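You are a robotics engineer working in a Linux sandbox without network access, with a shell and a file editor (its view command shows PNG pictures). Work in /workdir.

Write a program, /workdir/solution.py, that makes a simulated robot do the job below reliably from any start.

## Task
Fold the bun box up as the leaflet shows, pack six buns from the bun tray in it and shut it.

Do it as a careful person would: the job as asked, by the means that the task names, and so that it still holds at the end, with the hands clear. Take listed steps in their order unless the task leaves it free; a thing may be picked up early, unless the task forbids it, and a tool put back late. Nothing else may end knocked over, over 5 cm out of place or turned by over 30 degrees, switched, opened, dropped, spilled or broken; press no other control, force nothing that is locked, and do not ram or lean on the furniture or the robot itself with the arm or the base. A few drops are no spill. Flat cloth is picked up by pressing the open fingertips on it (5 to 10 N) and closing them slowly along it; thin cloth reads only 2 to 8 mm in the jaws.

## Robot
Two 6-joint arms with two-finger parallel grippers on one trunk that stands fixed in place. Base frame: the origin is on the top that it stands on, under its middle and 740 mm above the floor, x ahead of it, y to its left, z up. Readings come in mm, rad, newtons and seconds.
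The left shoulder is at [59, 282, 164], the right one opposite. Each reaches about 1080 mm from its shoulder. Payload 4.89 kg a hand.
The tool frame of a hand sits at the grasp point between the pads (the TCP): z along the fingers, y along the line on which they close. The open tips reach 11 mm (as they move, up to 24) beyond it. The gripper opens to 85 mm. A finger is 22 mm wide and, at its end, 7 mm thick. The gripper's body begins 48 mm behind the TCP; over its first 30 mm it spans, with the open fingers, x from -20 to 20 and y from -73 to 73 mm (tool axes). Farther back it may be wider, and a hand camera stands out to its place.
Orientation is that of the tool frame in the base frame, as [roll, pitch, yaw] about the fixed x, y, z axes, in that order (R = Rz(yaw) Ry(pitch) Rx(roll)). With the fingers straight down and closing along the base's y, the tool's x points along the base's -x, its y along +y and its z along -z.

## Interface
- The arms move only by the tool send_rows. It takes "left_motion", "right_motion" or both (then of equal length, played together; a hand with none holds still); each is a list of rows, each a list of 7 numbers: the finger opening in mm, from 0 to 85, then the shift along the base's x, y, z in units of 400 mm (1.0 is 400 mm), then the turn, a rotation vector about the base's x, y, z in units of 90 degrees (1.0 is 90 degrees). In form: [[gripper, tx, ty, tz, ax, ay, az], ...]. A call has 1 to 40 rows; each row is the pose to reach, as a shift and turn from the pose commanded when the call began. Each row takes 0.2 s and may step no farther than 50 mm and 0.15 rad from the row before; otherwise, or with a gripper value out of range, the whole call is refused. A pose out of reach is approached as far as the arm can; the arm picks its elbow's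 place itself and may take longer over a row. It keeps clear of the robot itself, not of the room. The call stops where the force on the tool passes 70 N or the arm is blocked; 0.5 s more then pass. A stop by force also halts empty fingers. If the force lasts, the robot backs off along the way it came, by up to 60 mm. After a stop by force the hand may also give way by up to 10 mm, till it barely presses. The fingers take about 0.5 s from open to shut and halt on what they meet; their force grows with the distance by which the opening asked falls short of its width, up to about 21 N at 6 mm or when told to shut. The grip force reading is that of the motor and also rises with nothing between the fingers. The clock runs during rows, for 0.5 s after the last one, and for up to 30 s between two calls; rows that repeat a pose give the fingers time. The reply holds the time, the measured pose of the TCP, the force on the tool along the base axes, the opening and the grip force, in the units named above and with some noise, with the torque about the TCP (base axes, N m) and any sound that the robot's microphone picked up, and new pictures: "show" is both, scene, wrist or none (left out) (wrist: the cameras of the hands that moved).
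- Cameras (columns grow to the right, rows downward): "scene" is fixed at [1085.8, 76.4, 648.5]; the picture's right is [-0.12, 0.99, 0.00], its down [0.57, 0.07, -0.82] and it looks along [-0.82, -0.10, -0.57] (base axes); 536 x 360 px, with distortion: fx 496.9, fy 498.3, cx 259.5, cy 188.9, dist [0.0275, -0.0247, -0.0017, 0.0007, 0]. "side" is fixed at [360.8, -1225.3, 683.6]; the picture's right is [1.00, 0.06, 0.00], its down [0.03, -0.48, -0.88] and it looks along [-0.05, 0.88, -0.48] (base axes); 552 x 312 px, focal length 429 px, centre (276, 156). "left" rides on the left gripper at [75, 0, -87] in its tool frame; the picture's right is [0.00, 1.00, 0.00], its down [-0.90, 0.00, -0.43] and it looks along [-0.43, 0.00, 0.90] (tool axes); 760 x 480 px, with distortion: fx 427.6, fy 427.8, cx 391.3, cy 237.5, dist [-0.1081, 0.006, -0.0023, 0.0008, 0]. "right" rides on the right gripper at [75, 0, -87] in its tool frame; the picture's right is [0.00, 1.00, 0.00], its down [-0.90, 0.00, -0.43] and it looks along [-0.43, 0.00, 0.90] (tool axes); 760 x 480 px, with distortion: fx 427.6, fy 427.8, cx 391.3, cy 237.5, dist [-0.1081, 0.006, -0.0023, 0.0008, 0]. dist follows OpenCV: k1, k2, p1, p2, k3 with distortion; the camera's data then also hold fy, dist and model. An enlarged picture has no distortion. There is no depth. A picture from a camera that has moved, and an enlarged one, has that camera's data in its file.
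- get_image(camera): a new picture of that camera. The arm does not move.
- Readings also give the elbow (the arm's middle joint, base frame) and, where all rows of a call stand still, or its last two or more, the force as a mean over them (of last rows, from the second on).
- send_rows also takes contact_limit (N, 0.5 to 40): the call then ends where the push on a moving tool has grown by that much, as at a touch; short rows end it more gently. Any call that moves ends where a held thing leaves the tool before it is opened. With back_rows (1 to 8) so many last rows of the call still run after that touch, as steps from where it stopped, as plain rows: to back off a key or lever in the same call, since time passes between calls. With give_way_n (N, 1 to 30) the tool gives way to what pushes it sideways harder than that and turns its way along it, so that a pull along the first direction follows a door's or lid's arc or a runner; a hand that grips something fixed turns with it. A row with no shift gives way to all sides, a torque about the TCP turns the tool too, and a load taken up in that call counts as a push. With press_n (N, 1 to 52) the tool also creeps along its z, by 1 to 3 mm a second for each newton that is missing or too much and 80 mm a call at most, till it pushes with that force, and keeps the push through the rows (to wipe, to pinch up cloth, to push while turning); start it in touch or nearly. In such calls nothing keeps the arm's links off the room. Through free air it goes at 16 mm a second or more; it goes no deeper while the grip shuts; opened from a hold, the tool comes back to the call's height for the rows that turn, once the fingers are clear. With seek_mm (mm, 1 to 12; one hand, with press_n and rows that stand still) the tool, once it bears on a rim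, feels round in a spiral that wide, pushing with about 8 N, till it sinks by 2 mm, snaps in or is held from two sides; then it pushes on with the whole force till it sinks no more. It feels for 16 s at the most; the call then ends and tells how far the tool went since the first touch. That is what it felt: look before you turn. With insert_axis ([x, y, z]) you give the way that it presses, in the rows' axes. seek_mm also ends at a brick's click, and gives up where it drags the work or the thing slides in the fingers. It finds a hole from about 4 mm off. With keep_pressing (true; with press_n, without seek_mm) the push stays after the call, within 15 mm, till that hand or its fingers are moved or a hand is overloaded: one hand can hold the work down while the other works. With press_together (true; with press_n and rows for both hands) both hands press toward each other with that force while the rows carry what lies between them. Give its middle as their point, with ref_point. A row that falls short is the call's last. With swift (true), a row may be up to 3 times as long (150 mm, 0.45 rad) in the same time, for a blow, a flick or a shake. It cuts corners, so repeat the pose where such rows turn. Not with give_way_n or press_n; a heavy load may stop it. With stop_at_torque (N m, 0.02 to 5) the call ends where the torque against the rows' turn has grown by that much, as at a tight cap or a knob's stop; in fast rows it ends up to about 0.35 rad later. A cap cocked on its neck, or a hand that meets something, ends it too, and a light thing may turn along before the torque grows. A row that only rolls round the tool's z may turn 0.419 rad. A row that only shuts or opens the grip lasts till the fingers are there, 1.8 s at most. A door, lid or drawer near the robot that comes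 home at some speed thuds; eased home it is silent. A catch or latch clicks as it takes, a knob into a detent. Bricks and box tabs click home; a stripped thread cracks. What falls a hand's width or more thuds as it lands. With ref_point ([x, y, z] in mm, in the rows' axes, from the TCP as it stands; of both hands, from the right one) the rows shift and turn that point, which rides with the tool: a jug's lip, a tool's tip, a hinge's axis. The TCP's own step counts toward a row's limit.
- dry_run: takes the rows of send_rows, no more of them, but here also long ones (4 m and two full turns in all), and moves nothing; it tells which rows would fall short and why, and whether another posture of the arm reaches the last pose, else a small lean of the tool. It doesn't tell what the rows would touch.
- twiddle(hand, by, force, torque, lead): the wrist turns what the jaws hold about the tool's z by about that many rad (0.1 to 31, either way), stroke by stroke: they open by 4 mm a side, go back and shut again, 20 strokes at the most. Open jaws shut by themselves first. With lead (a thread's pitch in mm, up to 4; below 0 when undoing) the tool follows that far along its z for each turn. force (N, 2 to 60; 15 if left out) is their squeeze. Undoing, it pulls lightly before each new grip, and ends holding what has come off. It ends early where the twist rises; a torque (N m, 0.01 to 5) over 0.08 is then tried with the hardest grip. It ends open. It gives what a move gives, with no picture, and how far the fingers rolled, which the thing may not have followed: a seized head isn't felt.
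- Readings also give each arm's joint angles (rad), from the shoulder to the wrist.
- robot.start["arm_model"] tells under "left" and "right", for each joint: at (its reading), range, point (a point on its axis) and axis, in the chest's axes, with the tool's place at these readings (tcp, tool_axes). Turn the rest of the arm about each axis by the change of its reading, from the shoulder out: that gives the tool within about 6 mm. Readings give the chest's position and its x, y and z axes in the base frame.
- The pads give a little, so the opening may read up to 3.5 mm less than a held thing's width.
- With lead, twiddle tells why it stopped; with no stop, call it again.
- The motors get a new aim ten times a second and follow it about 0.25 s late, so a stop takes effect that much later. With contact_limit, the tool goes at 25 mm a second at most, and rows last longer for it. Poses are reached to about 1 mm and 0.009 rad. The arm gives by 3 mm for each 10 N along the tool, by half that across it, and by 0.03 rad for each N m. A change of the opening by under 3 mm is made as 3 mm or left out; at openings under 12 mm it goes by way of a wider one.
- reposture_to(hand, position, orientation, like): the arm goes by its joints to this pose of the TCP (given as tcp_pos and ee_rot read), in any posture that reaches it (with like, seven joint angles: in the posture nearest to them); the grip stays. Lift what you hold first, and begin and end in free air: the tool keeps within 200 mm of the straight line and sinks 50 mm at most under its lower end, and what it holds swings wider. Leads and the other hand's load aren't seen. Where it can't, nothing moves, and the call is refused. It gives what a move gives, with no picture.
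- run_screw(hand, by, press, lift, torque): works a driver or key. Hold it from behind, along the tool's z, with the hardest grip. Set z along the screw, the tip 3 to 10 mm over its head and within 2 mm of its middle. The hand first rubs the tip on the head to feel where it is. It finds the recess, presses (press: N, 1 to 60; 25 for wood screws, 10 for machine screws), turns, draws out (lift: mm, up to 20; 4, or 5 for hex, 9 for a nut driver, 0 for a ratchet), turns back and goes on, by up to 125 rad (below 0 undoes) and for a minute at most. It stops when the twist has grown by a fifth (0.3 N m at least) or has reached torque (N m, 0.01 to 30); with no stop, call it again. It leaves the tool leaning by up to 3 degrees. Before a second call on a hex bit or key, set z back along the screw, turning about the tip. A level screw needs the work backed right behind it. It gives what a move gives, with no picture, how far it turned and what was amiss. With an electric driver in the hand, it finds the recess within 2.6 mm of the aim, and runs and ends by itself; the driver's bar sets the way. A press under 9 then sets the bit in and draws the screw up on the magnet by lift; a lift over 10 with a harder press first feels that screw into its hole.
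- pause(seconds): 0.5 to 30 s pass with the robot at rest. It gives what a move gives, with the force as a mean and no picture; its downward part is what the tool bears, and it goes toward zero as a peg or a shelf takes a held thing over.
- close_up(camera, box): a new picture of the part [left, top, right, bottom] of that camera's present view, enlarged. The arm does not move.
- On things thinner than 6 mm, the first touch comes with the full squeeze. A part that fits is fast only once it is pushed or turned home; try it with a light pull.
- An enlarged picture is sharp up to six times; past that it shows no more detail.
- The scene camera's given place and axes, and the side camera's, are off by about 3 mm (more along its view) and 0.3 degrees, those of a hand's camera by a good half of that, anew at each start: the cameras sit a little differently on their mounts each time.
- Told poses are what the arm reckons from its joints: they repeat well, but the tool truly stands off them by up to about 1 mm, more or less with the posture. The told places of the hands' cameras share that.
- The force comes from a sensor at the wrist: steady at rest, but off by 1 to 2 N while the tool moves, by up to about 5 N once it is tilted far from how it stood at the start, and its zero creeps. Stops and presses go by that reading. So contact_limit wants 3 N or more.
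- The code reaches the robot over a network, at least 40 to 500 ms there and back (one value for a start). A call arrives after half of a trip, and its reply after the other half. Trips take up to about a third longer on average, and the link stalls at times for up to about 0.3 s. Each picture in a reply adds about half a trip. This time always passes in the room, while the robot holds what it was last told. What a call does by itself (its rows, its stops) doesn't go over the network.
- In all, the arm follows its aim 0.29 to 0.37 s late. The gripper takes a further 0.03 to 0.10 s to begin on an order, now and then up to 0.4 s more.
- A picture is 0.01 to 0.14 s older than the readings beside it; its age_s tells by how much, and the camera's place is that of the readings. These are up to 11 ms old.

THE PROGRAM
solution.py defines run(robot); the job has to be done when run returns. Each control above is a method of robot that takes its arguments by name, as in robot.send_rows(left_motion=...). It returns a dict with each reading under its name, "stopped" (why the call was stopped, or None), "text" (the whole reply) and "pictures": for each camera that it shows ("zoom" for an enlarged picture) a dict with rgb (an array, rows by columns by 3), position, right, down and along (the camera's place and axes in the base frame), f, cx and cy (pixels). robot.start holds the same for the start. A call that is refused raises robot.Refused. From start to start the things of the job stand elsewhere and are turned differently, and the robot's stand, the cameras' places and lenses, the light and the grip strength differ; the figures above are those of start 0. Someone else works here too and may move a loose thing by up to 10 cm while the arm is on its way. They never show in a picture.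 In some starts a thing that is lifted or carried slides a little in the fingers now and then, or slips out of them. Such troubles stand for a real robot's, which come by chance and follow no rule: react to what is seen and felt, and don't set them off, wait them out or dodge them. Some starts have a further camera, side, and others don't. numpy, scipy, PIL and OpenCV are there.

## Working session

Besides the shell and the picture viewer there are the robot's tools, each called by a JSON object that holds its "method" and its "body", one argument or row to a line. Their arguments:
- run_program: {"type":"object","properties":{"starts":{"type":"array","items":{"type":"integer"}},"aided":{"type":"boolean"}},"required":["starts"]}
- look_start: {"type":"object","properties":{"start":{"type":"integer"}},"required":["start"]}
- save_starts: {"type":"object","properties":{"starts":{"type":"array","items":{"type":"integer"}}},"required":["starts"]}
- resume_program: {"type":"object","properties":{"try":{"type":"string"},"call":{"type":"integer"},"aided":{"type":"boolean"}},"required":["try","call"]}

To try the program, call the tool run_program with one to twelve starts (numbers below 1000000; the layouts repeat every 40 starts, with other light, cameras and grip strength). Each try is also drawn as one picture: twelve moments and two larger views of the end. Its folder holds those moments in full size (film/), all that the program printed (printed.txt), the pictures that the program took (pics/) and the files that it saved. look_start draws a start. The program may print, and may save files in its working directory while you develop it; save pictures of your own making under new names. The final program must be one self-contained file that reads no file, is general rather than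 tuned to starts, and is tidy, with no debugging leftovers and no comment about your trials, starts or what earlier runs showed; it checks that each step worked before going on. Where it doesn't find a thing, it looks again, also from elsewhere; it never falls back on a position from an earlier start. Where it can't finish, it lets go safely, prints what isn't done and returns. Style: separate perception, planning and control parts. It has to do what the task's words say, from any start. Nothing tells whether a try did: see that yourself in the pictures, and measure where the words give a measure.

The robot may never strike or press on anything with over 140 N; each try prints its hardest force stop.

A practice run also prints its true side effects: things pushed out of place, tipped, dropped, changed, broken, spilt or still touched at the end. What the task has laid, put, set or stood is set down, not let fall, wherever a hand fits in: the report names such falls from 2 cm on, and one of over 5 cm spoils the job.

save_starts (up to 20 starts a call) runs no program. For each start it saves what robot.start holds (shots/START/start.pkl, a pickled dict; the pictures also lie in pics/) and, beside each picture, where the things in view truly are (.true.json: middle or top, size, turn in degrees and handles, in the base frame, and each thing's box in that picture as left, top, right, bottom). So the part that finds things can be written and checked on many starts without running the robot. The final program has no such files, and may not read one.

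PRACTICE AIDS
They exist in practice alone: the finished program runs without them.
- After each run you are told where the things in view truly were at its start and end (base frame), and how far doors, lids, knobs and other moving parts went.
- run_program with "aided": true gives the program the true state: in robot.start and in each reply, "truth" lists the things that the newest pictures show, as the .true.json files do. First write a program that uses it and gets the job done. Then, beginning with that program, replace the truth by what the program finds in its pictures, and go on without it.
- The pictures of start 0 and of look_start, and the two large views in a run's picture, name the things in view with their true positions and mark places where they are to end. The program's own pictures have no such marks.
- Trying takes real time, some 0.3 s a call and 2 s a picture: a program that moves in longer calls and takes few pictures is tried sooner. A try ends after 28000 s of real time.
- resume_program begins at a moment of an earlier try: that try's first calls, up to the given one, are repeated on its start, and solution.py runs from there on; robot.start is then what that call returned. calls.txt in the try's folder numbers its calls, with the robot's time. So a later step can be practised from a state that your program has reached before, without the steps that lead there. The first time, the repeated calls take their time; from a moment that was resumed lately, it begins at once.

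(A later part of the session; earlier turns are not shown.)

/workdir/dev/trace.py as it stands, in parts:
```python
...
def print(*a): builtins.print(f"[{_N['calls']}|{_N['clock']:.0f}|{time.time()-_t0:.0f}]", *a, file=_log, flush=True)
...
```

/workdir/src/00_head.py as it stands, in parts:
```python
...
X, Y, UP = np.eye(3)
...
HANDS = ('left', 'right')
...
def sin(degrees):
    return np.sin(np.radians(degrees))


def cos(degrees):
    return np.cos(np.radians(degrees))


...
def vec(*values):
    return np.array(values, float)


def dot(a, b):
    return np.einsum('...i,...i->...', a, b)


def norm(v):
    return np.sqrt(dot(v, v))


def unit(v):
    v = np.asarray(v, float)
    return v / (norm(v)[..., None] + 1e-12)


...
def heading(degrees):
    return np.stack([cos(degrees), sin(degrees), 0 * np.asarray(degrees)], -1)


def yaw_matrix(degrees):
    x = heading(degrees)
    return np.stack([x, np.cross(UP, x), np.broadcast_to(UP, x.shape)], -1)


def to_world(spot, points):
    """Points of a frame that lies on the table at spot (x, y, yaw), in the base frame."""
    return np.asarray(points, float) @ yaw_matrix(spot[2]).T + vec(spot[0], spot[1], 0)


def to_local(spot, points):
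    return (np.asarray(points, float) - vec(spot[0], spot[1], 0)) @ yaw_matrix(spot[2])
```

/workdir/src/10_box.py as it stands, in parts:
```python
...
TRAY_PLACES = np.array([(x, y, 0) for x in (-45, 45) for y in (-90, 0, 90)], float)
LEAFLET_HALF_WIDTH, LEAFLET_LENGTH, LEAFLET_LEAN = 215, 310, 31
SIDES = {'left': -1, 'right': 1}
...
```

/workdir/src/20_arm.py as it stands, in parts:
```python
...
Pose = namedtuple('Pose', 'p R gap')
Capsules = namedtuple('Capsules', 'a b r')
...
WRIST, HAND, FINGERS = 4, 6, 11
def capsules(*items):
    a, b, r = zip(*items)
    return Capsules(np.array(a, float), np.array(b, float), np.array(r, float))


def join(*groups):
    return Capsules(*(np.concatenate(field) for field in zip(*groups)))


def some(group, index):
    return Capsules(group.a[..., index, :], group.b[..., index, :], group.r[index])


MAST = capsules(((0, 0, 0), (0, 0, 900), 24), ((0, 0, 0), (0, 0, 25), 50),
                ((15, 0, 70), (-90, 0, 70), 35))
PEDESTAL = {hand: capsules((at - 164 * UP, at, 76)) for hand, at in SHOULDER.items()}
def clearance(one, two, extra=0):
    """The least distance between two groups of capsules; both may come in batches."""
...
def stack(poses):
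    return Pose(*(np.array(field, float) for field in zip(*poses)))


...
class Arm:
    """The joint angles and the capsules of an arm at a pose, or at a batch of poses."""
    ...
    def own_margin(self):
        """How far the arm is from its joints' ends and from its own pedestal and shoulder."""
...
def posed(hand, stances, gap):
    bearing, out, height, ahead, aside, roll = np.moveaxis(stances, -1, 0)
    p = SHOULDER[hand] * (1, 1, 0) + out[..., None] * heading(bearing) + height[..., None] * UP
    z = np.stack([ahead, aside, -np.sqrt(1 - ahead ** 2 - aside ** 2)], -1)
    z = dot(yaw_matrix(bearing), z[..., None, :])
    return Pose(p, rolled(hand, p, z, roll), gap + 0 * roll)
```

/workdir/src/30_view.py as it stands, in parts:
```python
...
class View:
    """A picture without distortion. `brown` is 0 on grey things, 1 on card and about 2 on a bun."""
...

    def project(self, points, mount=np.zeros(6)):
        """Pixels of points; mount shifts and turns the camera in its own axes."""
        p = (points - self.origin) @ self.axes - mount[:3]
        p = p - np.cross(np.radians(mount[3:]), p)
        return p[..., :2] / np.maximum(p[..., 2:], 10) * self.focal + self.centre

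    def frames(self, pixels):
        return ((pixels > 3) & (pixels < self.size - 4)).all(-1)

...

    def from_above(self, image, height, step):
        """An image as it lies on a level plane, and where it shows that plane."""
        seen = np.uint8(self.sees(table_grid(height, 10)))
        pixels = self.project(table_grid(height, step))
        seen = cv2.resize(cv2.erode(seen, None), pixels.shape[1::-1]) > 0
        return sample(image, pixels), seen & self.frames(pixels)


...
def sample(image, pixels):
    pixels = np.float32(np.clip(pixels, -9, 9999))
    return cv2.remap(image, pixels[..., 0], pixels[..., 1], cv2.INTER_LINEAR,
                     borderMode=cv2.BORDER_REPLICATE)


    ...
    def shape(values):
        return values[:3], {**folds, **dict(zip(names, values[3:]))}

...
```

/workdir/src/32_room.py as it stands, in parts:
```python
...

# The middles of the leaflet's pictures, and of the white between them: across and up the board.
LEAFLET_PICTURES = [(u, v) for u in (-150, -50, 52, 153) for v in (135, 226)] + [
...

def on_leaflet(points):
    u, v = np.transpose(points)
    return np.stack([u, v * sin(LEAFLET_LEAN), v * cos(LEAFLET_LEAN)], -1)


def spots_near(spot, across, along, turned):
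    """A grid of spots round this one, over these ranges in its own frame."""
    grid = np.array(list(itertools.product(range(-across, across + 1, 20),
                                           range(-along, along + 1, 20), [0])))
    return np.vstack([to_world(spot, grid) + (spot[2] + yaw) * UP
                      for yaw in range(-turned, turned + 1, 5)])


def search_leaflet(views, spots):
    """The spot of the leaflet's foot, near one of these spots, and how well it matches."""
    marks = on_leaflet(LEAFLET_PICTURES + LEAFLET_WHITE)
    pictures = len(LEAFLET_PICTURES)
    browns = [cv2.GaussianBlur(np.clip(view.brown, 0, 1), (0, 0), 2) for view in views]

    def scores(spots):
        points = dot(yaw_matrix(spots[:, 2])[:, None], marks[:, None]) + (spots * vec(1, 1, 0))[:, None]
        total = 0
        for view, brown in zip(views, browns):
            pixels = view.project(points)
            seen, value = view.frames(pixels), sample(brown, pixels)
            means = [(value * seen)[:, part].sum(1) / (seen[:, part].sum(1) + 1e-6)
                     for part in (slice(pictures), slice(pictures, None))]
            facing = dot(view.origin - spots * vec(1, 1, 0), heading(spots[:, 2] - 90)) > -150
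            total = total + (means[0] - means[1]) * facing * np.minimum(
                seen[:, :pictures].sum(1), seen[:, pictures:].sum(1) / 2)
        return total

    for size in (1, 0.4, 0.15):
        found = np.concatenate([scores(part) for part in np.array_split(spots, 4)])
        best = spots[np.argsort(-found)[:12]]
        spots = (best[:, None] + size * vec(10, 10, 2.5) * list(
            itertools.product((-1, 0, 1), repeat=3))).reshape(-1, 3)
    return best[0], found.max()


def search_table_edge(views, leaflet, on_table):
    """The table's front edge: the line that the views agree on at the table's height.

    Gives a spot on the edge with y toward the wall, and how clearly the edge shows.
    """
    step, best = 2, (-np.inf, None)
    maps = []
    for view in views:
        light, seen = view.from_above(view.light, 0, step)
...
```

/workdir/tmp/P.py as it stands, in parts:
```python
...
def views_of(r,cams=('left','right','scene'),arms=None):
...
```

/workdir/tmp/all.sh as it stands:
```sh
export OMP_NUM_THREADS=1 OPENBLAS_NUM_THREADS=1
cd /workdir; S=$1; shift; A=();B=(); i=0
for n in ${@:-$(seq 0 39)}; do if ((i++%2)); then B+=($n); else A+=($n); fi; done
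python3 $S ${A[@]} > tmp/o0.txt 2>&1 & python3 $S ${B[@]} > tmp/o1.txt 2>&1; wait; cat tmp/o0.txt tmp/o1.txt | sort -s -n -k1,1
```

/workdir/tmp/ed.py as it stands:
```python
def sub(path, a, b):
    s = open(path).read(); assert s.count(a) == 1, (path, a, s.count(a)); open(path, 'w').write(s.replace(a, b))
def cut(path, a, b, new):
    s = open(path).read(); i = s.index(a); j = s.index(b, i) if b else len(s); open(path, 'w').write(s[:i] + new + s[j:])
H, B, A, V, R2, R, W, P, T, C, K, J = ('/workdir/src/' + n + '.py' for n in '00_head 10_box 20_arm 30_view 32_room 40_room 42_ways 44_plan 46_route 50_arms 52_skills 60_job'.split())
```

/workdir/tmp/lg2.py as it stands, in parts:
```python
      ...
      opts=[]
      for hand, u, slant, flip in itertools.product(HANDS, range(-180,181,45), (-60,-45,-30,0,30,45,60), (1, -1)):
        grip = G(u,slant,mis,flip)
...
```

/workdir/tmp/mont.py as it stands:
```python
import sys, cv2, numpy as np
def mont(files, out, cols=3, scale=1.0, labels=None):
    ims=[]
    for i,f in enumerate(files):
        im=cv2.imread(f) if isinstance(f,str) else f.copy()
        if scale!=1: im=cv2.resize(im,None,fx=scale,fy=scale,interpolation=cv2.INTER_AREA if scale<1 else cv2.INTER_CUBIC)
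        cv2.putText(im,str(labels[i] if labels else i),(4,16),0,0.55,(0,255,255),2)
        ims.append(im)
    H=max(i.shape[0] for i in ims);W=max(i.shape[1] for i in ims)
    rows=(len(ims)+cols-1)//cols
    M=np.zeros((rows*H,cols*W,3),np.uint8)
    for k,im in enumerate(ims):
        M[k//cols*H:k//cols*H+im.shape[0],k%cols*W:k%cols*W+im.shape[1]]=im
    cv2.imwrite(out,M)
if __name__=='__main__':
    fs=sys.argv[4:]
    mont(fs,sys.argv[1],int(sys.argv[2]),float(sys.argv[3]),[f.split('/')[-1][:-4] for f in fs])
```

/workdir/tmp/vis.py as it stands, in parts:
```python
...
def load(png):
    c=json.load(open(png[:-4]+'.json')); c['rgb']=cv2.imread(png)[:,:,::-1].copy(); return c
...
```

View /workdir/tmp/v.png

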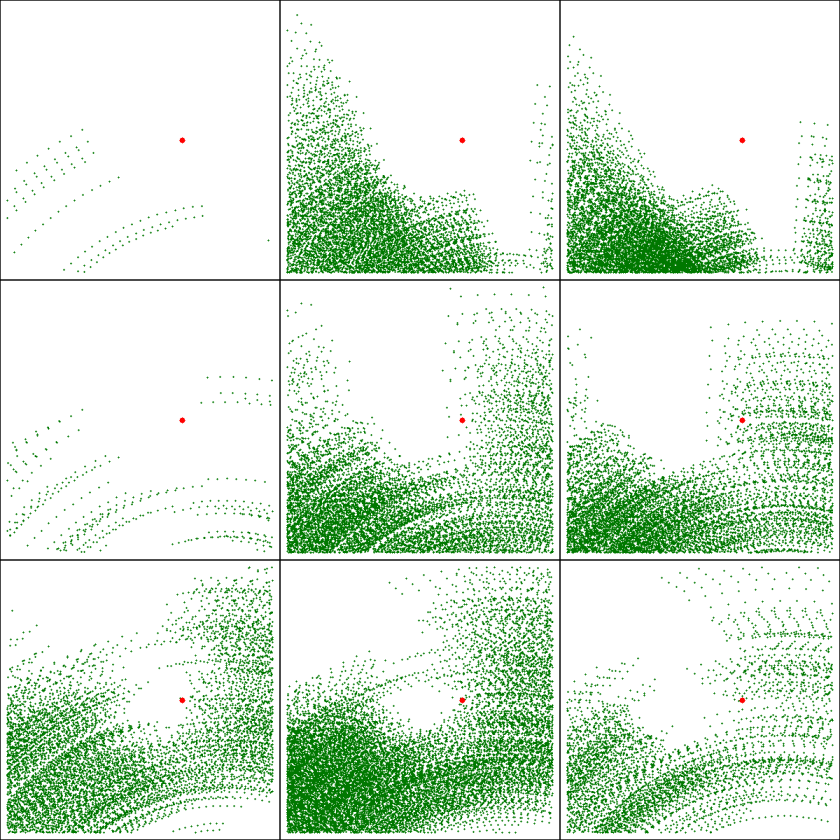

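```bash
cd /workdir && cat > tmp/f4.py <<'E'
exec(open('/workdir/tmp/lg1.py').read().split('for n in map')[0])
free,bad=pickle.load(open('/workdir/tmp/fb.pkl','rb'))
F,B=(Arm('right',posed('right',S,40)) for S in (free,bad))
for x in (-60,-70,-80):
    col=capsules(((x,0,0),(x,0,900),0))
    cb=np.array([clearance(some(B.body,[k]),col) for k in range(1,13)]).T
    cf=np.array([clearance(some(F.body,[k]),col) for k in range(1,13)]).T
    print(x,np.percentile(cb.min(1),(0,10,50,80,90,95,99,100)),np.percentile(cf.min(1),(0,.1,1,5)))
    if x==-70:
      for i in np.argsort(-cb.min(1))[:24:2]: print('  ',posed('right',bad[i],40).p,'wrist',B.body.b[i,5],'first',B.body.b[i,3],'elbow',B.body.a[i,3],cb[i,:8],B.own_margin()[i].round())
E
python3 tmp/f4.py
```

```text
-60 [-30.   6.  32.  53.  69.  78.  90.  97.] [-30.  -8.  20.  45.]
-70 [-36.   2.  28.  49.  62.  72.  84. 107.] [-20.  -7.  19.  43.]
   [85. 38. 60.] wrist [109. -66. 277.] first [ 178. -214.  243.] elbow [  84. -379.  586.] [260. 250. 285. 173. 147. 129. 123. 107.] 46.0
   [ 52. -14. 115.] wrist [164. -72. 321.] first [ 208. -232.  333.] elbow [  22. -469.  584.] [283. 322. 320. 204. 188. 151. 120. 158.] 65.0
   [-372.  -14.  399.] wrist [-372.  -14.  641.] first [-206.  -23.  641.] elbow [  10. -345.  579.] [371. 304.  84.  90. 220. 262. 276. 203.] 36.0
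   [-363.  -23.  394.] wrist [-363.  -23.  636.] first [-197.  -32.  636.] elbow [  18. -356.  582.] [381. 316.  82.  83. 217. 254. 272. 191.] 36.0
   [-316.   41.  350.] wrist [-392.   24.  579.] first [-226.   14.  590.] elbow [ -11. -313.  569.] [341. 268.  81. 109. 226. 250. 250. 181.] 37.0
   [103.  -6.  44.] wrist [ 34. -64. 269.] first [ 132. -195.  237.] elbow [  77. -366.  585.] [273. 264. 238. 140.  81.  80. 110. 143.] 45.0
   [ 61.  16. 109.] wrist [ 61.  16. 351.] first [ 157. -120.  351.] elbow [  61. -417.  589.] [323. 315. 215. 102.  78.  91.  91. 139.] 88.0
   [49. 89. 40.] wrist [ 59.  28. 274.] first [ 158. -105.  251.] elbow [  92. -316.  575.] [225. 216. 209.  94.  74.  92. 103. 151.] 87.0
   [-335.  110.  389.] wrist [-379.   24.  611.] first [-214.   13.  589.] elbow [  -5. -318.  572.] [343. 274.  73.  97. 216. 256. 255. 309.] 38.0
   [-361.   -4.  341.] wrist [-361.   -4.  583.] first [-194.  -17.  583.] elbow [  15. -349.  581.] [372. 308.  72.  78. 208. 251. 267. 188.] 38.0
   [-297. -122.  393.] wrist [-342.  -43.  617.] first [-180.  -48.  654.] elbow [  29. -373.  585.] [396. 334.  77.  72. 211. 224. 222. 270.] 37.0
   [-381.   74.  383.] wrist [-374.   20.  618.] first [-209.    8.  598.] elbow [  -1. -323.  573.] [348. 280.  71.  91. 213. 264. 273. 260.] 38.0
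-80 [-29.  -1.  24.  46.  60.  66.  92. 117.] [-18.  -8.  15.  41.]
```

```bash
cd /workdir && cat > tmp/f5.py <<'E'
exec(open('/workdir/tmp/lg1.py').read().split('for n in map')[0])
free,bad=pickle.load(open('/workdir/tmp/fb.pkl','rb'))
def near(S,ks):
    A=Arm('right',posed('right',S,40)).body;t=np.linspace(0,1,40)[:,None]
    P=np.concatenate([A.a[:,k,None]*t+A.b[:,k,None]*(1-t) for k in ks],1);r=np.repeat(A.r[ks],40)
    d=norm(P[...,:2]-(-70,0))-r;i=d.argmin(1);n=np.arange(len(S));return d[n,i],P[n,i],np.repeat(ks,40)[i]
for name,S in (('free',free),('bad',bad)):
    d,P,k=near(S,[3,4,5,6,7,8])
    for lo in range(100,700,60):
        s=(P[:,2]>lo)&(P[:,2]<=lo+60)
        print(name,lo,[(kk,int((s&(k==kk)).sum()),np.percentile(d[s&(k==kk)],(0,2) if name=='free' else (10,50,90)).round().astype(int).tolist()) for kk in (3,4,5,6,8) if (s&(k==kk)).any()])
E
python3 tmp/f5.py
```

```text
free 100 [(8, 67, [-9, -1])]
free 160 [(5, 17, [228, 230]), (6, 26, [32, 34]), (8, 161, [-18, 18])]
free 220 [(3, 7, [17, 19]), (4, 228, [9, 29]), (5, 169, [4, 46]), (6, 47, [2, 14]), (8, 169, [-5, 3])]
free 280 [(3, 20, [40, 46]), (4, 575, [16, 23]), (5, 421, [8, 43]), (6, 74, [23, 26]), (8, 227, [7, 16])]
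free 340 [(3, 208, [7, 23]), (4, 426, [21, 38]), (5, 446, [22, 36]), (6, 63, [20, 21]), (8, 150, [7, 19])]
free 400 [(3, 437, [16, 31]), (4, 487, [32, 40]), (5, 388, [10, 37]), (6, 84, [13, 18]), (8, 120, [11, 17])]
free 460 [(3, 579, [34, 56]), (4, 626, [39, 47]), (5, 437, [-2, 31]), (6, 47, [25, 40]), (8, 83, [6, 11])]
free 520 [(3, 1354, [48, 86]), (4, 450, [29, 41]), (5, 293, [-20, 31]), (6, 60, [-10, 3])]
free 580 [(3, 654, [81, 96]), (4, 447, [22, 35]), (5, 378, [-19, 40]), (6, 23, [17, 18])]
free 640 [(3, 4, [165, 166]), (4, 60, [30, 32]), (5, 25, [172, 177])]
bad 100 [(8, 3, [-2, 2, 41])]
bad 160 [(6, 2, [16, 51, 87]), (8, 9, [-13, 47, 62])]
bad 220 [(3, 1, [1, 1, 1]), (4, 5, [5, 13, 29]), (5, 6, [-11, 32, 59]), (6, 2, [-8, 7, 23]), (8, 9, [-8, 26, 39])]
bad 280 [(3, 2, [18, 21, 23]), (4, 21, [3, 11, 27]), (5, 17, [3, 34, 74]), (6, 5, [13, 23, 63]), (8, 5, [-3, 15, 44])]
bad 340 [(3, 14, [3, 21, 36]), (4, 12, [16, 23, 33]), (5, 10, [14, 29, 63]), (6, 10, [13, 20, 31]), (8, 6, [-3, 7, 20])]
bad 400 [(3, 17, [7, 15, 42]), (4, 20, [22, 31, 35]), (5, 6, [-8, 10, 24]), (6, 7, [17, 21, 23]), (8, 6, [2, 11, 18])]
bad 460 [(3, 16, [18, 36, 58]), (4, 16, [29, 38, 48]), (5, 5, [-14, 27, 34]), (6, 5, [25, 37, 54]), (8, 4, [3, 22, 39])]
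bad 520 [(3, 19, [39, 59, 71]), (4, 13, [32, 45, 55]), (5, 4, [3, 22, 35]), (6, 2, [-5, 10, 26])]
bad 580 [(3, 17, [68, 72, 82]), (4, 16, [32, 49, 59]), (5, 4, [-21, 24, 46]), (6, 2, [32, 39, 46])]
bad 640 [(4, 2, [34, 51, 68])]
```

```bash
cd /workdir && cat > tmp/f6.py <<'E'
exec(open('/workdir/tmp/lg1.py').read().split('for n in map')[0])
free,bad=pickle.load(open('/workdir/tmp/fb.pkl','rb'))
F,B=(Arm('right',posed('right',S,40)) for S in (free,bad))
res=[]
for x0 in range(-90,41,15):
  for x1 in range(-260,-60,20):
    col=capsules(((x0,0,0),(x1,0,900),0))
    cf=np.array([clearance(some(F.body,[k]),col) for k in range(2,13)]).T
    cb=np.array([clearance(some(B.body,[k]),col) for k in range(2,13)]).T
    r=np.percentile(cf,0.05,axis=0);m=(cb-r).min(1)
    res.append((np.percentile(m,80),np.percentile(m,50),x0,x1,r,np.percentile(cb.min(1),(50,80,90,95,98))))
for r in sorted(res,key=lambda r:r[0])[:5]: print(r)
E
python3 tmp/f6.py
```

```text
(np.float32(4.954066), np.float32(-4.777199), 30, -200, array([111.,  12.,  27.,  19.,  19.,  30.,  12.,  32.,  28.,  30.,  31.], dtype=float32), array([19., 28., 32., 35., 38.]))
(np.float32(6.5688233), np.float32(-3.2404537), 15, -180, array([111.,  16.,  27.,  19.,  20.,  29.,  15.,  31.,  28.,  34.,  32.], dtype=float32), array([20., 31., 35., 37., 39.]))
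(np.float32(7.5101676), np.float32(-1.6196766), 30, -180, array([112.,  22.,  32.,  14.,  18.,  32.,   9.,  30.,  29.,  30.,  30.], dtype=float32), array([24., 33., 38., 42., 45.]))
(np.float32(7.939572), np.float32(-3.504077), 15, -200, array([111.,   6.,  22.,  17.,  16.,  28.,  12.,  32.,  25.,  33.,  32.], dtype=float32), array([16., 26., 32., 35., 40.]))
(np.float32(8.928625), np.float32(-0.47053528), 0, -160, array([112.,  19.,  26.,  17.,  19.,  29.,  14.,  31.,  28.,  33.,  33.], dtype=float32), array([22., 34., 38., 42., 45.]))
```

```bash
cd /workdir && cat > tmp/f7.py <<'E'
import json,cv2,numpy as np,glob,sys
sys.path.insert(0,'tmp');from mont import mont
ims=[]
for f in ('runs/054_start0/pics/002_right','runs/054_start0/pics/004_right','runs/054_start0/pics/009_right','runs/053_start0/pics/160_right'):
    c=json.load(open(f+'.json'));im=cv2.imread(f+'.png')
    K=np.array([[c['f'],0,c['cx']],[0,c.get('fy',c['f']),c['cy']],[0,0,1]]);im=cv2.undistort(im,K,np.array(c['dist']))
    A=np.column_stack([c[k] for k in ('right','down','along')])
    for col,a,b in (((0,0,255),(0,0,0),(0,0,900)),((0,255,0),(30,0,0),(-200,0,900))):
        for t in np.linspace(0,1,19):
            p=(np.array(a)*(1-t)+np.array(b)*t-c['position'])@A
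            if p[2]>20: cv2.circle(im,tuple(np.int32((K@p/p[2])[:2])),3,col,-1)
    ims.append(im)
mont(ims,'tmp/v.png',2,.7)
E
python3 tmp/f7.py
```

```text
(no output)
```

View /workdir/tmp/v.png

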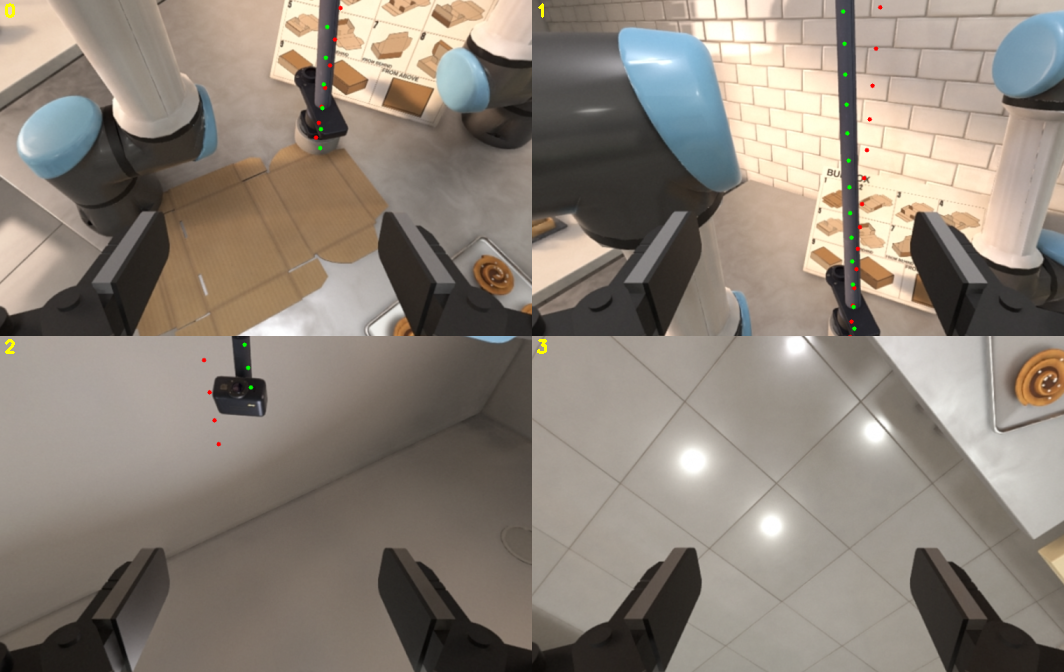

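```bash
cd /workdir; cd tmp && python3 - <<'E'
from ed import *
sub(A,"MAST = capsules(((0, 0, 0), (0, 0, 900), 24),","MAST = capsules(((25, 0, 20), (-200, 0, 900), 22),")
E
cd /workdir; sed -i 's/(-60,-45,-30,0,30,45,60)/(-58,-45,-30,0,30,45,58)/' tmp/lg2.py; python3 tmp/lg2.py 0 1 5 7 11 12 16 24 34 38 9; grep -l leaflet shots/*/pics/*.true.json | wc -l; grep -h -A12 leaflet shots/*/pics/*.true.json | head -30 | tr -d '\n' | cut -c1-600
```

```text
0 leaflet [-87.  93.  46.] shift 130 86 top depth [722. 726.]
    0 18 ('right', -45, 58, 1, {'own': 18})
1 leaflet [-105.  106.   44.] shift 130 78 top depth [699. 692.]
    0 18 ('right', -45, 58, 1, {'own': 18})
5 leaflet [-197.  139.   40.] shift 80 49 top depth [802. 760.]
    0 -28 ('right', 135, 58, 1, {'own': 17, 'wall': -28, 'fixed': -26})
    10 -9 ('right', 90, 58, 1, {'wall': -9, 'fixed': -8})
    20 11 ('right', 45, 58, 1, {'wall': 11, 'fixed': 12})
7 leaflet [-139.  103.   34.] shift 105 84 top depth [812. 730.]
    0 -42 ('right', -90, -58, 1, {'own': -21, 'wall': 7, 'fixed': -42})
    10 -17 ('right', -90, -58, 1, {'own': 1, 'wall': 10, 'fixed': -17})
    20 6 ('right', -45, -58, 1, {'own': 6, 'fixed': 10})
    31 19 ('right', -45, -58, 1, {'own': 19})
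11 leaflet [-176.  123.   48.] shift 80 46 top depth [806. 832.]
    0 -24 ('right', -180, 58, 1, {'swing': 1, 'own': 8, 'wall': -24})
    10 -2 ('right', -180, 58, 1, {'swing': -1, 'own': 8, 'wall': -2})
    20 1 ('right', -135, 58, 1, {'own': 11, 'wall': 1})
    31 10 ('right', -180, 30, 1, {'own': 15, 'wall': 10})
12 leaflet [-178.  112.   46.] shift 80 52 top depth [802. 802.]
    0 -31 ('right', -180, 58, 1, {'swing': 4, 'own': -1, 'wall': -31})
    10 -8 ('right', -180, 58, 1, {'swing': 2, 'own': 8, 'wall': -8})
    20 5 ('right', -135, 58, 1, {'own': 11, 'wall': 5})
    31 14 ('right', -90, 58, 1, {'own': 14, 'wall': 14})
16 leaflet [-177.  169.   42.] shift 105 42 top depth [806. 780.]
    0 -36 ('right', 135, 58, 1, {'own': 18, 'wall': -36, 'fixed': -35})
    10 -18 ('right', 45, 58, 1, {'wall': -18, 'fixed': 3})
    20 2 ('right', 0, 58, 1, {'wall': 2})
    31 11 ('right', 0, 58, 1, {'wall': 11})
24 leaflet [-120.   96.   40.] shift 105 84 top depth [775. 730.]
    0 -13 ('right', 45, 58, 1, {'wall': -13, 'fixed': -13})
    10 5 ('right', 0, 58, 1, {'wall': 5, 'fixed': 11})
    20 20 ('right', -45, 58, 1, {})
34 leaflet [-185.  146.   55.] shift 80 26 top depth [740. 815.]
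    0 21 ('right', 0, 58, 1, {})
38 leaflet [-123.  108.   40.] shift 105 78 top depth [778. 740.]
    0 -14 ('right', 45, 58, 1, {'wall': -14, 'fixed': -12})
    10 5 ('right', 0, 58, 1, {'wall': 5, 'fixed': 11})
    20 20 ('right', -45, 58, 1, {})
9 leaflet [-232.  180.   50.] shift 80 0 top depth [858. 896.]
    0 -70 ('right', -180, 58, 1, {'swing': 7, 'own': -21, 'wall': -70})
    10 -53 ('right', -180, 58, 1, {'swing': 6, 'own': -13, 'wall': -53})
    20 -47 ('right', -180, 58, 1, {'swing': 4, 'own': 8, 'wall': -47})
    31 -38 ('right', -180, 58, 1, {'swing': 3, 'own': 8, 'wall': -38})
8
{"time_s": 0.0, "things": [{"name": "bun box", "centre": [183.0, -227.0, 2.0], "size": [198.0, 148.0, 3.0], "yaw": -63.0, "tilt": 0, "foot_top_z": [0.0, 3.0]}, {"name": "bun", "centre": [285.0, -523.0, 18.0], "size": [52.0, 52.0, 28.0], "yaw": -33.0, "tilt": 0, "foot_top_z": [4.0, 33.0]}, {"name": "bun box inside", "top": [184.0, -226.0, 3.0], "size": [171.0, 111.0], "yaw": -63.0}, {"name": "bun", "centre": [462.0, -555.0, 18.0], "size": [52.0, 52.0, 28.0], "yaw": -125.0, "tilt": 0, "foot_top_z": [4.0, 33.0]}, {"name": "bun", "centre": [478.0, -467.0, 18.0], "size": [52.0, 52.0, 28.0], "yaw": 
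```

```bash
cd /workdir && cat > tmp/t1.py <<'E'
import json,glob,pickle,numpy as np
W=pickle.load(open('tmp/worlds.pkl','rb'));T={}
for f in sorted(glob.glob('shots/*/pics/*.true.json')):
    for t in json.load(open(f))['things']:
        if 'leaflet' in t['name']: T.setdefault(int(f.split('/')[1]),t)
for f in sorted(glob.glob('runs/0[45]*/look00[1-6].pkl')):
    for t in pickle.load(open(f,'rb'))['truth']:
        if 'leaflet' in t['name']: T.setdefault(int(f.split('start')[1].split('/')[0]),t)
for n,t in sorted(T.items()):
    l=W[n%40]['leaflet'];a=np.radians(t['yaw']);d=np.array(t['centre'][:2])-l[:2]
    print(n,t['centre'],t['size'],t['yaw'],t['tilt'],'est',np.round(l),'local',np.round([d@[np.cos(a),np.sin(a)],d@[-np.sin(a),np.cos(a)]]))
E
python3 tmp/t1.py
```

```text
25 [593.0, -2.0, 133.0] [420.0, 193.0, 265.0] -52.0 0 est [504. -64. -54.] local [  6. 108.]
37 [534.0, 75.0, 133.0] [420.0, 193.0, 265.0] -90.0 0 est [434.  58. -93.] local [-17. 100.]
```

```bash
cd /workdir && cat > tmp/t2.py <<'E'
import json,cv2,numpy as np,glob,sys
sys.path.insert(0,'tmp');from mont import mont
def load(f):
    c=json.load(open(f+'.json'));im=cv2.imread(f+'.png')
    K=np.array([[c['f'],0,c['cx']],[0,c.get('fy',c['f']),c['cy']],[0,0,1]])
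    if c.get('dist'): im=cv2.undistort(im,K,np.array(c['dist']))
    return im,K,np.column_stack([c[k] for k in ('right','down','along')]),np.array(c['position'])
a=np.radians(52);ex=np.array([np.cos(a),np.sin(a),0]);ey=np.array([-np.sin(a),np.cos(a),0]);foot=np.array([-165,167,0])-96.5*ey
def rect(f,lean,off=0):
    im,K,A,o=load(f);u,v=np.meshgrid(np.arange(-240,240),np.arange(330,-30,-1));l=np.radians(lean)
    P=foot+off*ey+u[...,None]*ex+v[...,None]*(ey*np.sin(l)+np.array([0,0,np.cos(l)]))
    p=(P-o)@A@K.T;p=np.float32(p[...,:2]/p[...,2:]);r=cv2.remap(im,p[...,0],p[...,1],cv2.INTER_CUBIC)
    cv2.rectangle(r,(30,33),(450,330),(0,0,255),1);return r
if __name__=='__main__':
    fs=['runs/054_start0/pics/002_right','runs/054_start0/pics/004_right','runs/054_start0/pics/000_scene','runs/054_start0/pics/000_side']
    mont([rect(f,l) for l in (25,31) for f in fs],'tmp/v.png',4,.75)
E
python3 tmp/t2.py
```

```text
(no output)
```

View /workdir/tmp/v.png

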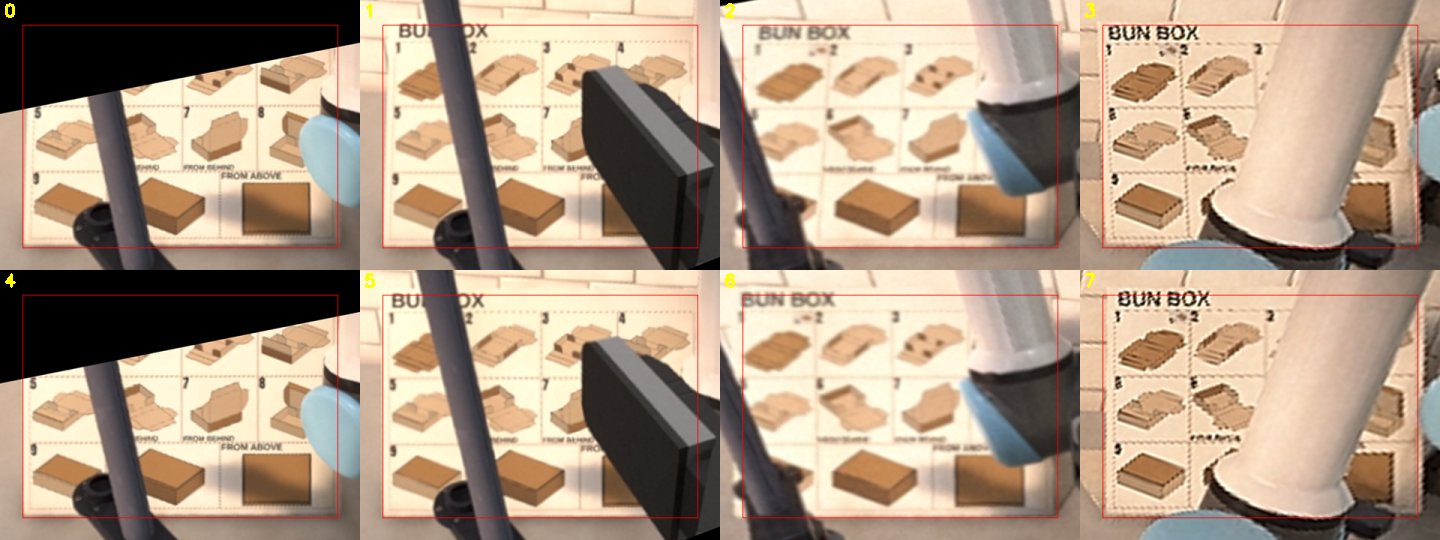

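```bash
cd /workdir && cat > tmp/t3.py <<'E'
exec(open('tmp/t2.py').read().split("if __name__")[0].replace("cv2.rectangle(r,(30,33),(450,330),(0,0,255),1);",""))
fs=['runs/054_start0/pics/002_right','runs/054_start0/pics/004_right','runs/054_start0/pics/000_scene','runs/054_start0/pics/000_side']
def br(r): l=np.log(r.astype(np.float32)+6);return l[...,2]-l[...,0]
best=[]
for lean in (26,27,28,29,30):
  for off in (-6,-3,0,3,6,9):
    R=[br(rect(f,lean,off)) for f in fs]
    c=lambda a,b,s:np.corrcoef(a[s].ravel(),b[s].ravel())[0,1]
    best.append((c(R[2],R[3],np.s_[60:215,70:190])+c(R[1],R[2],np.s_[60:310,190:290])+c(R[0],R[2],np.s_[150:310,210:330])+c(R[0],R[3],np.s_[140:300,45:110]),lean,off))
print(sorted(best)[-4:]);_,lean,off=max(best)
ims=[rect(f,lean,off) for f in fs]
for r in ims:
    for u in range(-200,201,50):
        for v in range(0,301,50): cv2.drawMarker(r,(u+240,330-v),(255,0,0),0,5)
mont(ims,'tmp/v.png',2,1.3)
E
python3 tmp/t3.py
```

```text
[(np.float64(3.455828644836731), 26, 0), (np.float64(3.473093854699547), 27, -6), (np.float64(3.488899142745891), 27, -3), (np.float64(3.524838231324047), 28, -6)]
```

View /workdir/tmp/v.png

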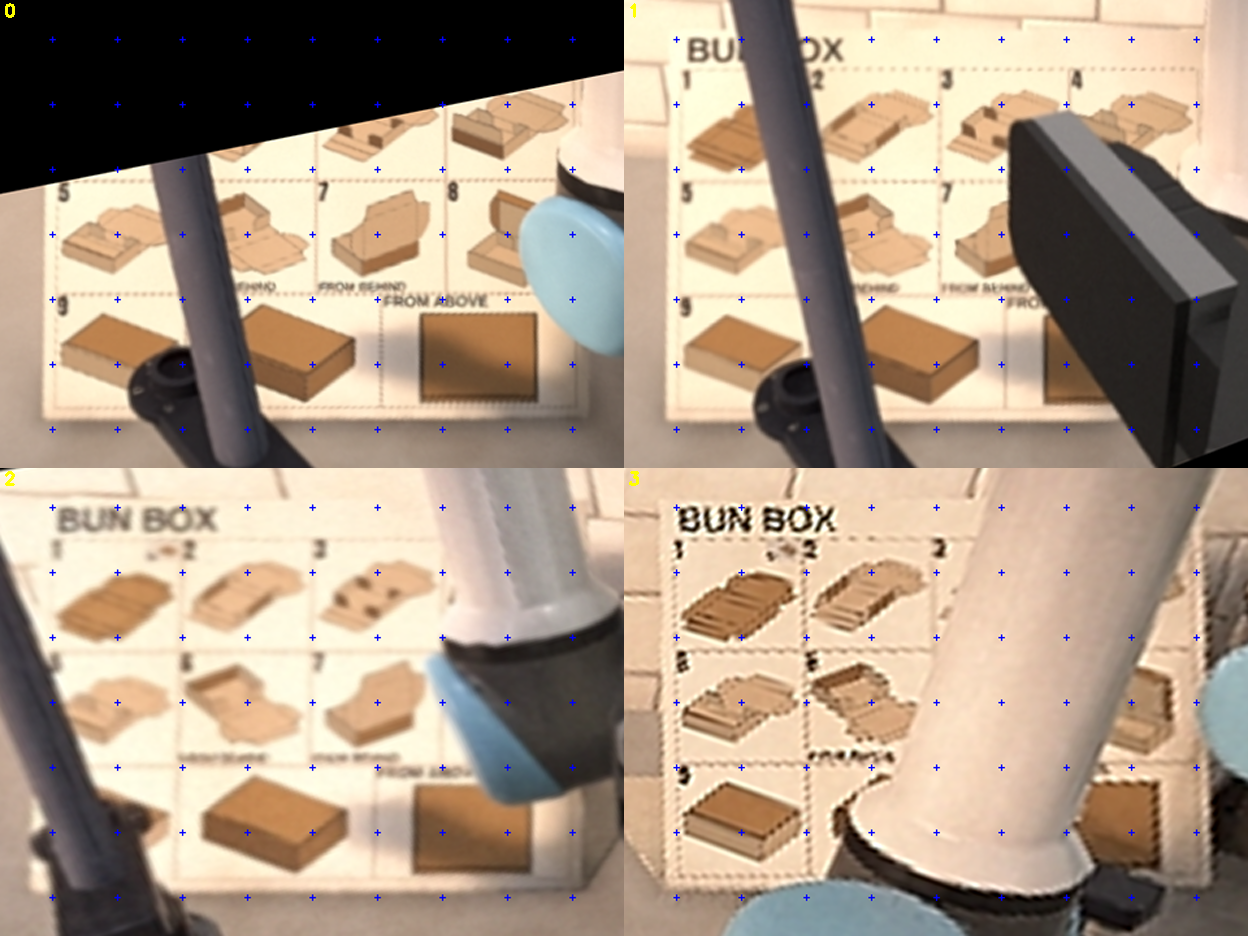

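```bash
cd /workdir/tmp && python3 - <<'E'
from ed import *
sub(B,"LEAFLET_HALF_WIDTH, LEAFLET_LENGTH, LEAFLET_LEAN = 215, 310, 31","LEAFLET_HALF_WIDTH, LEAFLET_LENGTH, LEAFLET_LEAN = 210, 300, 28")
sub(V,'''    def project(self, points, mount=np.zeros(6)):
        """Pixels of points; mount shifts and turns the camera in its own axes."""
        p = (points - self.origin) @ self.axes - mount[:3]
        p = p - np.cross(np.radians(mount[3:]), p)
''','''    def project(self, points, mount=None):
        """Pixels of points; mount shifts and turns the camera in its own axes."""
        p = (points - self.origin) @ self.axes
        if mount is not None:
            p = p - mount[:3] - np.cross(np.radians(mount[3:]), p - mount[:3])
''')
sub(V,'''    def from_above(self, image''','''    def uncovered(self):
        """An image that is 1 where the robot is not in the picture."""
        pixels = np.stack(np.meshgrid(*(np.arange(4, size, 8) for size in self.size)), -1)
        ends = self.origin + 2000 * np.dstack([(pixels - self.centre) / self.focal,
                                               np.ones(pixels.shape[:2])]) @ self.axes.T
        rays = Capsules(0 * ends[..., None, :] + self.origin, ends[..., None, :], vec(0))
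        return cv2.resize(np.uint8(clearance(rays, self.blockers) > 4), self.brown.shape[::-1])

    def from_above(self, image''')
cut(R2,"# The middles of the leaflet's pictures","def on_leaflet",'''# The leaflet's pictures as ellipses: the middle (across and up the board), half axes and slant.
LEAFLET_PICTURES = [(u, 223, 45, 21, 25) for u in (-151, -50, 51, 152)] + [
    (-150, 143, 41, 23, 20), (-53, 143, 45, 24, -25), (52, 143, 42, 25, 35), (152, 141, 32, 33, 0),
    (-148, 55, 44, 25, -10), (-28, 54, 54, 32, -10), (126, 51, 50, 38, 0)]


''')
cut(R2,"def search_leaflet","def search_table_edge",'''def leaflet_marks(step):
    """Points on the leaflet, and their colour: from -1 on the paper to 1 on a picture."""
    grid = np.array(list(itertools.product(np.arange(-200, 201, step), np.arange(12, 280, step), [0])))
    radius = np.min([norm(to_local((u, v, slant), grid)[:, :2] / half)
                     for u, v, *half, slant in LEAFLET_PICTURES], 0)
    return on_leaflet(grid[:, :2]), np.clip(4 * (1 - radius), -1, 1)


def search_leaflet(views, spots):
    """The spot of the leaflet's foot, near one of these spots, and how well it matches (up to 1)."""
    images = [np.dstack([cv2.GaussianBlur(np.clip(view.brown, 0, 1.2), (0, 0), 1.5), view.uncovered()])
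              for view in views]

    def scores(spots, marks, colour):
        feet = spots * vec(1, 1, 0)
        points = marks @ yaw_matrix(spots[:, 2]).swapaxes(1, 2) + feet[:, None]
        total, weight = 0, 0.6
        for view, image in zip(views, images):
            pixels = view.project(points)
            brown, free = np.moveaxis(sample(image, pixels), -1, 0)
            facing = dot(unit(view.origin - feet), heading(spots[:, 2] - 90) + UP / 2) > 0.3
            seen = view.frames(pixels) * (free > 0.9) * facing[:, None]
            one, two = (seen * (values - (values * seen).sum(1, keepdims=True)
                                / (seen.sum(1, keepdims=True) + 1e-6)) for values in (brown, colour))
            total = total + seen.mean(1) * dot(one, two) / (norm(one) * norm(two) + 0.5)
            weight = weight + seen.mean(1)
        return total / weight

    for size, step in ((1, 28.5), (0.5, 20), (0.3, 12.5), (0.15, 12.5), (0, 10)):
        pattern = leaflet_marks(step)
        found = np.concatenate([scores(part, *pattern)
                                for part in np.array_split(spots, 1 + len(spots) // 1000)])
        best = spots[np.argsort(-found)[:int(1 + 30 * size)]]
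        spots = (best[:, None] + size * vec(10, 10, 2.5) * list(
            itertools.product((-1, 0, 1), repeat=3))).reshape(-1, 3)
    return best[0], found.max()


''')
E
cd /workdir; cat > tmp/L.py <<'E'
exec(open('/workdir/tmp/P.py').read())
def look(f):
    D=pickle.load(open(f,'rb'));A={h:Arm(h,Pose(*D['poses'][h])).body for h in HANDS};V=[]
    for c,p in D['pics'].items():
        p={**p,'rgb':cv2.imdecode(p['rgb'],1)}
        B=join(MAST,*PEDESTAL.values(),*[some(A[h],np.r_[:WRIST,HAND+3:13]) if h==c else A[h] for h in HANDS])
        v=View(p,B,1.5 if c in HANDS else 4);v.name=c;K=np.diag([*v.focal,1]);K[:2,2]=v.centre
        v.rgb=cv2.undistort(p['rgb'],K,vec(*p['dist'])) if p.get('dist') is not None else p['rgb'];V.append(v)
    return V,D
E
cat > tmp/t4.py <<'E'
exec(open('/workdir/tmp/L.py').read())
from mont import mont
W=pickle.load(open('/workdir/tmp/worlds.pkl','rb'));ims=[]
for n in map(int,sys.argv[1:]):
    V=sum((look(f'/workdir/runs/053_start{n}/look00{i}.pkl')[0] for i in (1,2,3,4)),[]);b=W[n%40]['box']
    t=time.time();l,m=search_leaflet(V,spots_near(vec(*to_world(b,500*Y)[:2],b[2]),500,300,60))
    l2,m2=search_leaflet(V[-1:],spots_near(l,120,100,20))
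    e,c=search_table_edge(V,l,np.vstack([to_world(b,[0*UP]),0*UP]))
    print(n,l,round(m,2),'scene only',l2,round(m2,2),'world',W[n%40]['leaflet'],f'{time.time()-t:.1f}s',e,c)
E
bash tmp/all.sh tmp/t4.py 0 2 5 9 10 12 13 18
```

```text
0 [-92.4 107.3  53. ] 0.63 scene only [-94.9 101.3  50.5] 0.45 world [-86.9  92.8  45.5] 10.9s [ 310.2 -304.9   45.5] 134.94669
2 [-86.1 -40.5  85.8] 0.54 scene only [-94.6 -47.   86.2] 0.4 world [-83.2 -50.   83. ] 10.9s [532.1  -2.3  89.8] 121.959206
5 [-198.1  146.1   42.2] 0.6 scene only [-192.6  144.8   40.1] 0.45 world [-197.1  138.6   39.5] 9.6s [ 269.5 -271.9   44.8] 131.63295
9 [-175.4  171.4   43. ] 0.53 scene only [-192.6  174.6   43.5] 0.27 world [-231.7  180.1   49.5] 9.5s [ 307.4 -307.4   45. ] 172.07922
10 [-156.3   66.9   55.9] 0.57 scene only [-158.    74.9   54.1] 0.37 world [-176.1   77.6   54.5] 8.4s [ 307.9 -309.2   44.9] 194.85873
12 [-184.2  123.4   48.4] 0.56 scene only [-174.2  116.9   46.8] 0.44 world [-177.7  112.4   45.5] 9.2s [ 309.1 -305.    45.4] 194.32959
13 [-193.7   -8.2   41.9] 0.6 scene only [-195.3   -8.3   42.2] 0.43 world [-198.7  -21.7   42. ] 10.2s [ 304.2 -305.5   44.9] 174.88287
18 [-108.    -5.    87.5] 0.41 scene only [-220.9   77.3   83.9] 0.16 world [-100.7  -26.2   80.5] 10.1s [530.  -0.  90.] 210.4072
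```

```bash
cd /workdir; cat > tmp/t5.py <<'E'
exec(open('/workdir/tmp/L.py').read())
W=pickle.load(open('/workdir/tmp/worlds.pkl','rb'))
for n in map(int,sys.argv[1:]):
    r=pickle.load(open(f'/workdir/shots/{n}/start.pkl','rb'))
    V=views_of(r,('scene','side'));l,m=search_leaflet(V,spots_near(W[n]['leaflet'],160,120,25))
    print(n,*np.round(l,1),round(m,2),len(V),'#',W[n]['leaflet'])
E
bash tmp/all.sh tmp/t5.py > tmp/lf.txt; cat tmp/lf.txt | paste - - | column -t | cut -c1-200
```

```text
bash: column: command not found
```

```bash
cd /workdir; ./lg 053_start2 318 372 'PLAN|Trying|BUNS|take_bun|ease|grip|lift|set_bun' | cut -c1-250 | head -50
```

```text
318 lift l 5 [-57.9 -23.1 130.5] F [-0.8,-0.2,-1.1] g 56.9 0.0 
318 PLAN bun left cost 0 lean 0 None [] 0s
319 travel l 20 [216.9 286.2 124.3] F [-0.5,-0.2,0.5] g 69.8 0.0 
320 BUNS 2 of 6 [([222.0,252.0],2.5),([264.0,330.0],0.7)]
321 lower l 5 [216. 285.1 56.9] F [-0.4,-0.2,0.3] g 69.8 0.1 
322 ease_down l 13 [216. 285.8 45.5] F [-0.3,-0.5,0.3] g 69.8 0.1 left hand out of reach,approached as far as the arm can: row 8 (row 8: the arm would meet the robots body; short by 3.0 mm and 0.0 rad)
322 Trying again: the left hand: out of reach.
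323 grip l 3 [216.1 285.5 44.3] F [-0.2,-0.1,0.3] g 81.9 0.0 
324 lift l 4 [216.5 286.1 129.1] F [-0.3,-0.7,-0.5] g 81.9 0.0 
331 BUNS 1 of 18 [([404.0,-120.0],5.7)]
335 BUNS 2 of 18 [([218.0,252.0],3.5),([264.0,330.0],0.7)]
335 BUNS 5 of 18 [([216.0,248.0],5.5),([260.0,330.0],2.5),([120.0,-186.0],248.4),([402.0,-120.0],2.9),([162.0,-174.0],204.9)]
340 BUNS 2 of 18 [([222.0,252.0],2.5),([260.0,332.0],4.3)]
340 BUNS 5 of 18 [([260.0,330.0],2.5),([218.0,248.0],2.5),([306.0,-144.0],65.1),([116.0,-186.0],251.2),([-124.0,56.0],394.6)]
340 PLAN bun left cost 0 lean 0 None [] 0s
341 travel r 19 [-158.1 -217.8 330.5] F [0.9,0.7,-0.2] g 85.0 0.1 
342 travel l 19 [234.9 15.1 232.6] F [-0.2,0.8,0.1] g 69.8 0.1 
343 travel l 19 [-81. 42. 135.5] F [-0.6,-0.1,0.1] g 69.8 0.0 
344 travel l 4 [-115.1 57.8 124.8] F [0.3,0.5,-0.1] g 69.8 0.0 
345 BUNS 0 of 6 []
345 Trying again: the bun has been moved.
346 grip l 3 [-115.1 57.8 124.8] F [0.4,0.0,0.0] g 81.9 0.0 
347 lift l 3 [-115.3 57.2 154.9] F [-0.5,0.1,-0.9] g 81.9 0.1 
354 BUNS 1 of 18 [([230.0,248.0],9.5)]
358 BUNS 2 of 18 [([222.0,248.0],0.7),([264.0,330.0],0.7)]
358 BUNS 4 of 18 [([218.0,248.0],2.5),([260.0,330.0],2.5),([122.0,-186.0],245.6),([174.0,-168.0],191.6)]
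363 BUNS 2 of 18 [([222.0,252.0],2.5),([264.0,332.0],3.5)]
363 BUNS 4 of 18 [([264.0,330.0],0.7),([222.0,252.0],2.5),([306.0,-144.0],65.1),([116.0,-186.0],251.2)]
367 BUNS 2 of 18 [([222.0,252.0],2.5),([264.0,332.0],3.5)]
367 BUNS 3 of 18 [([264.0,330.0],0.7),([222.0,252.0],2.5),([390.0,-178.0],56.3)]
367 PLAN bun left cost 108 lean 0 None [(left,Pinch,0,array([402.6,-35.6,72.4]))] 2s
```

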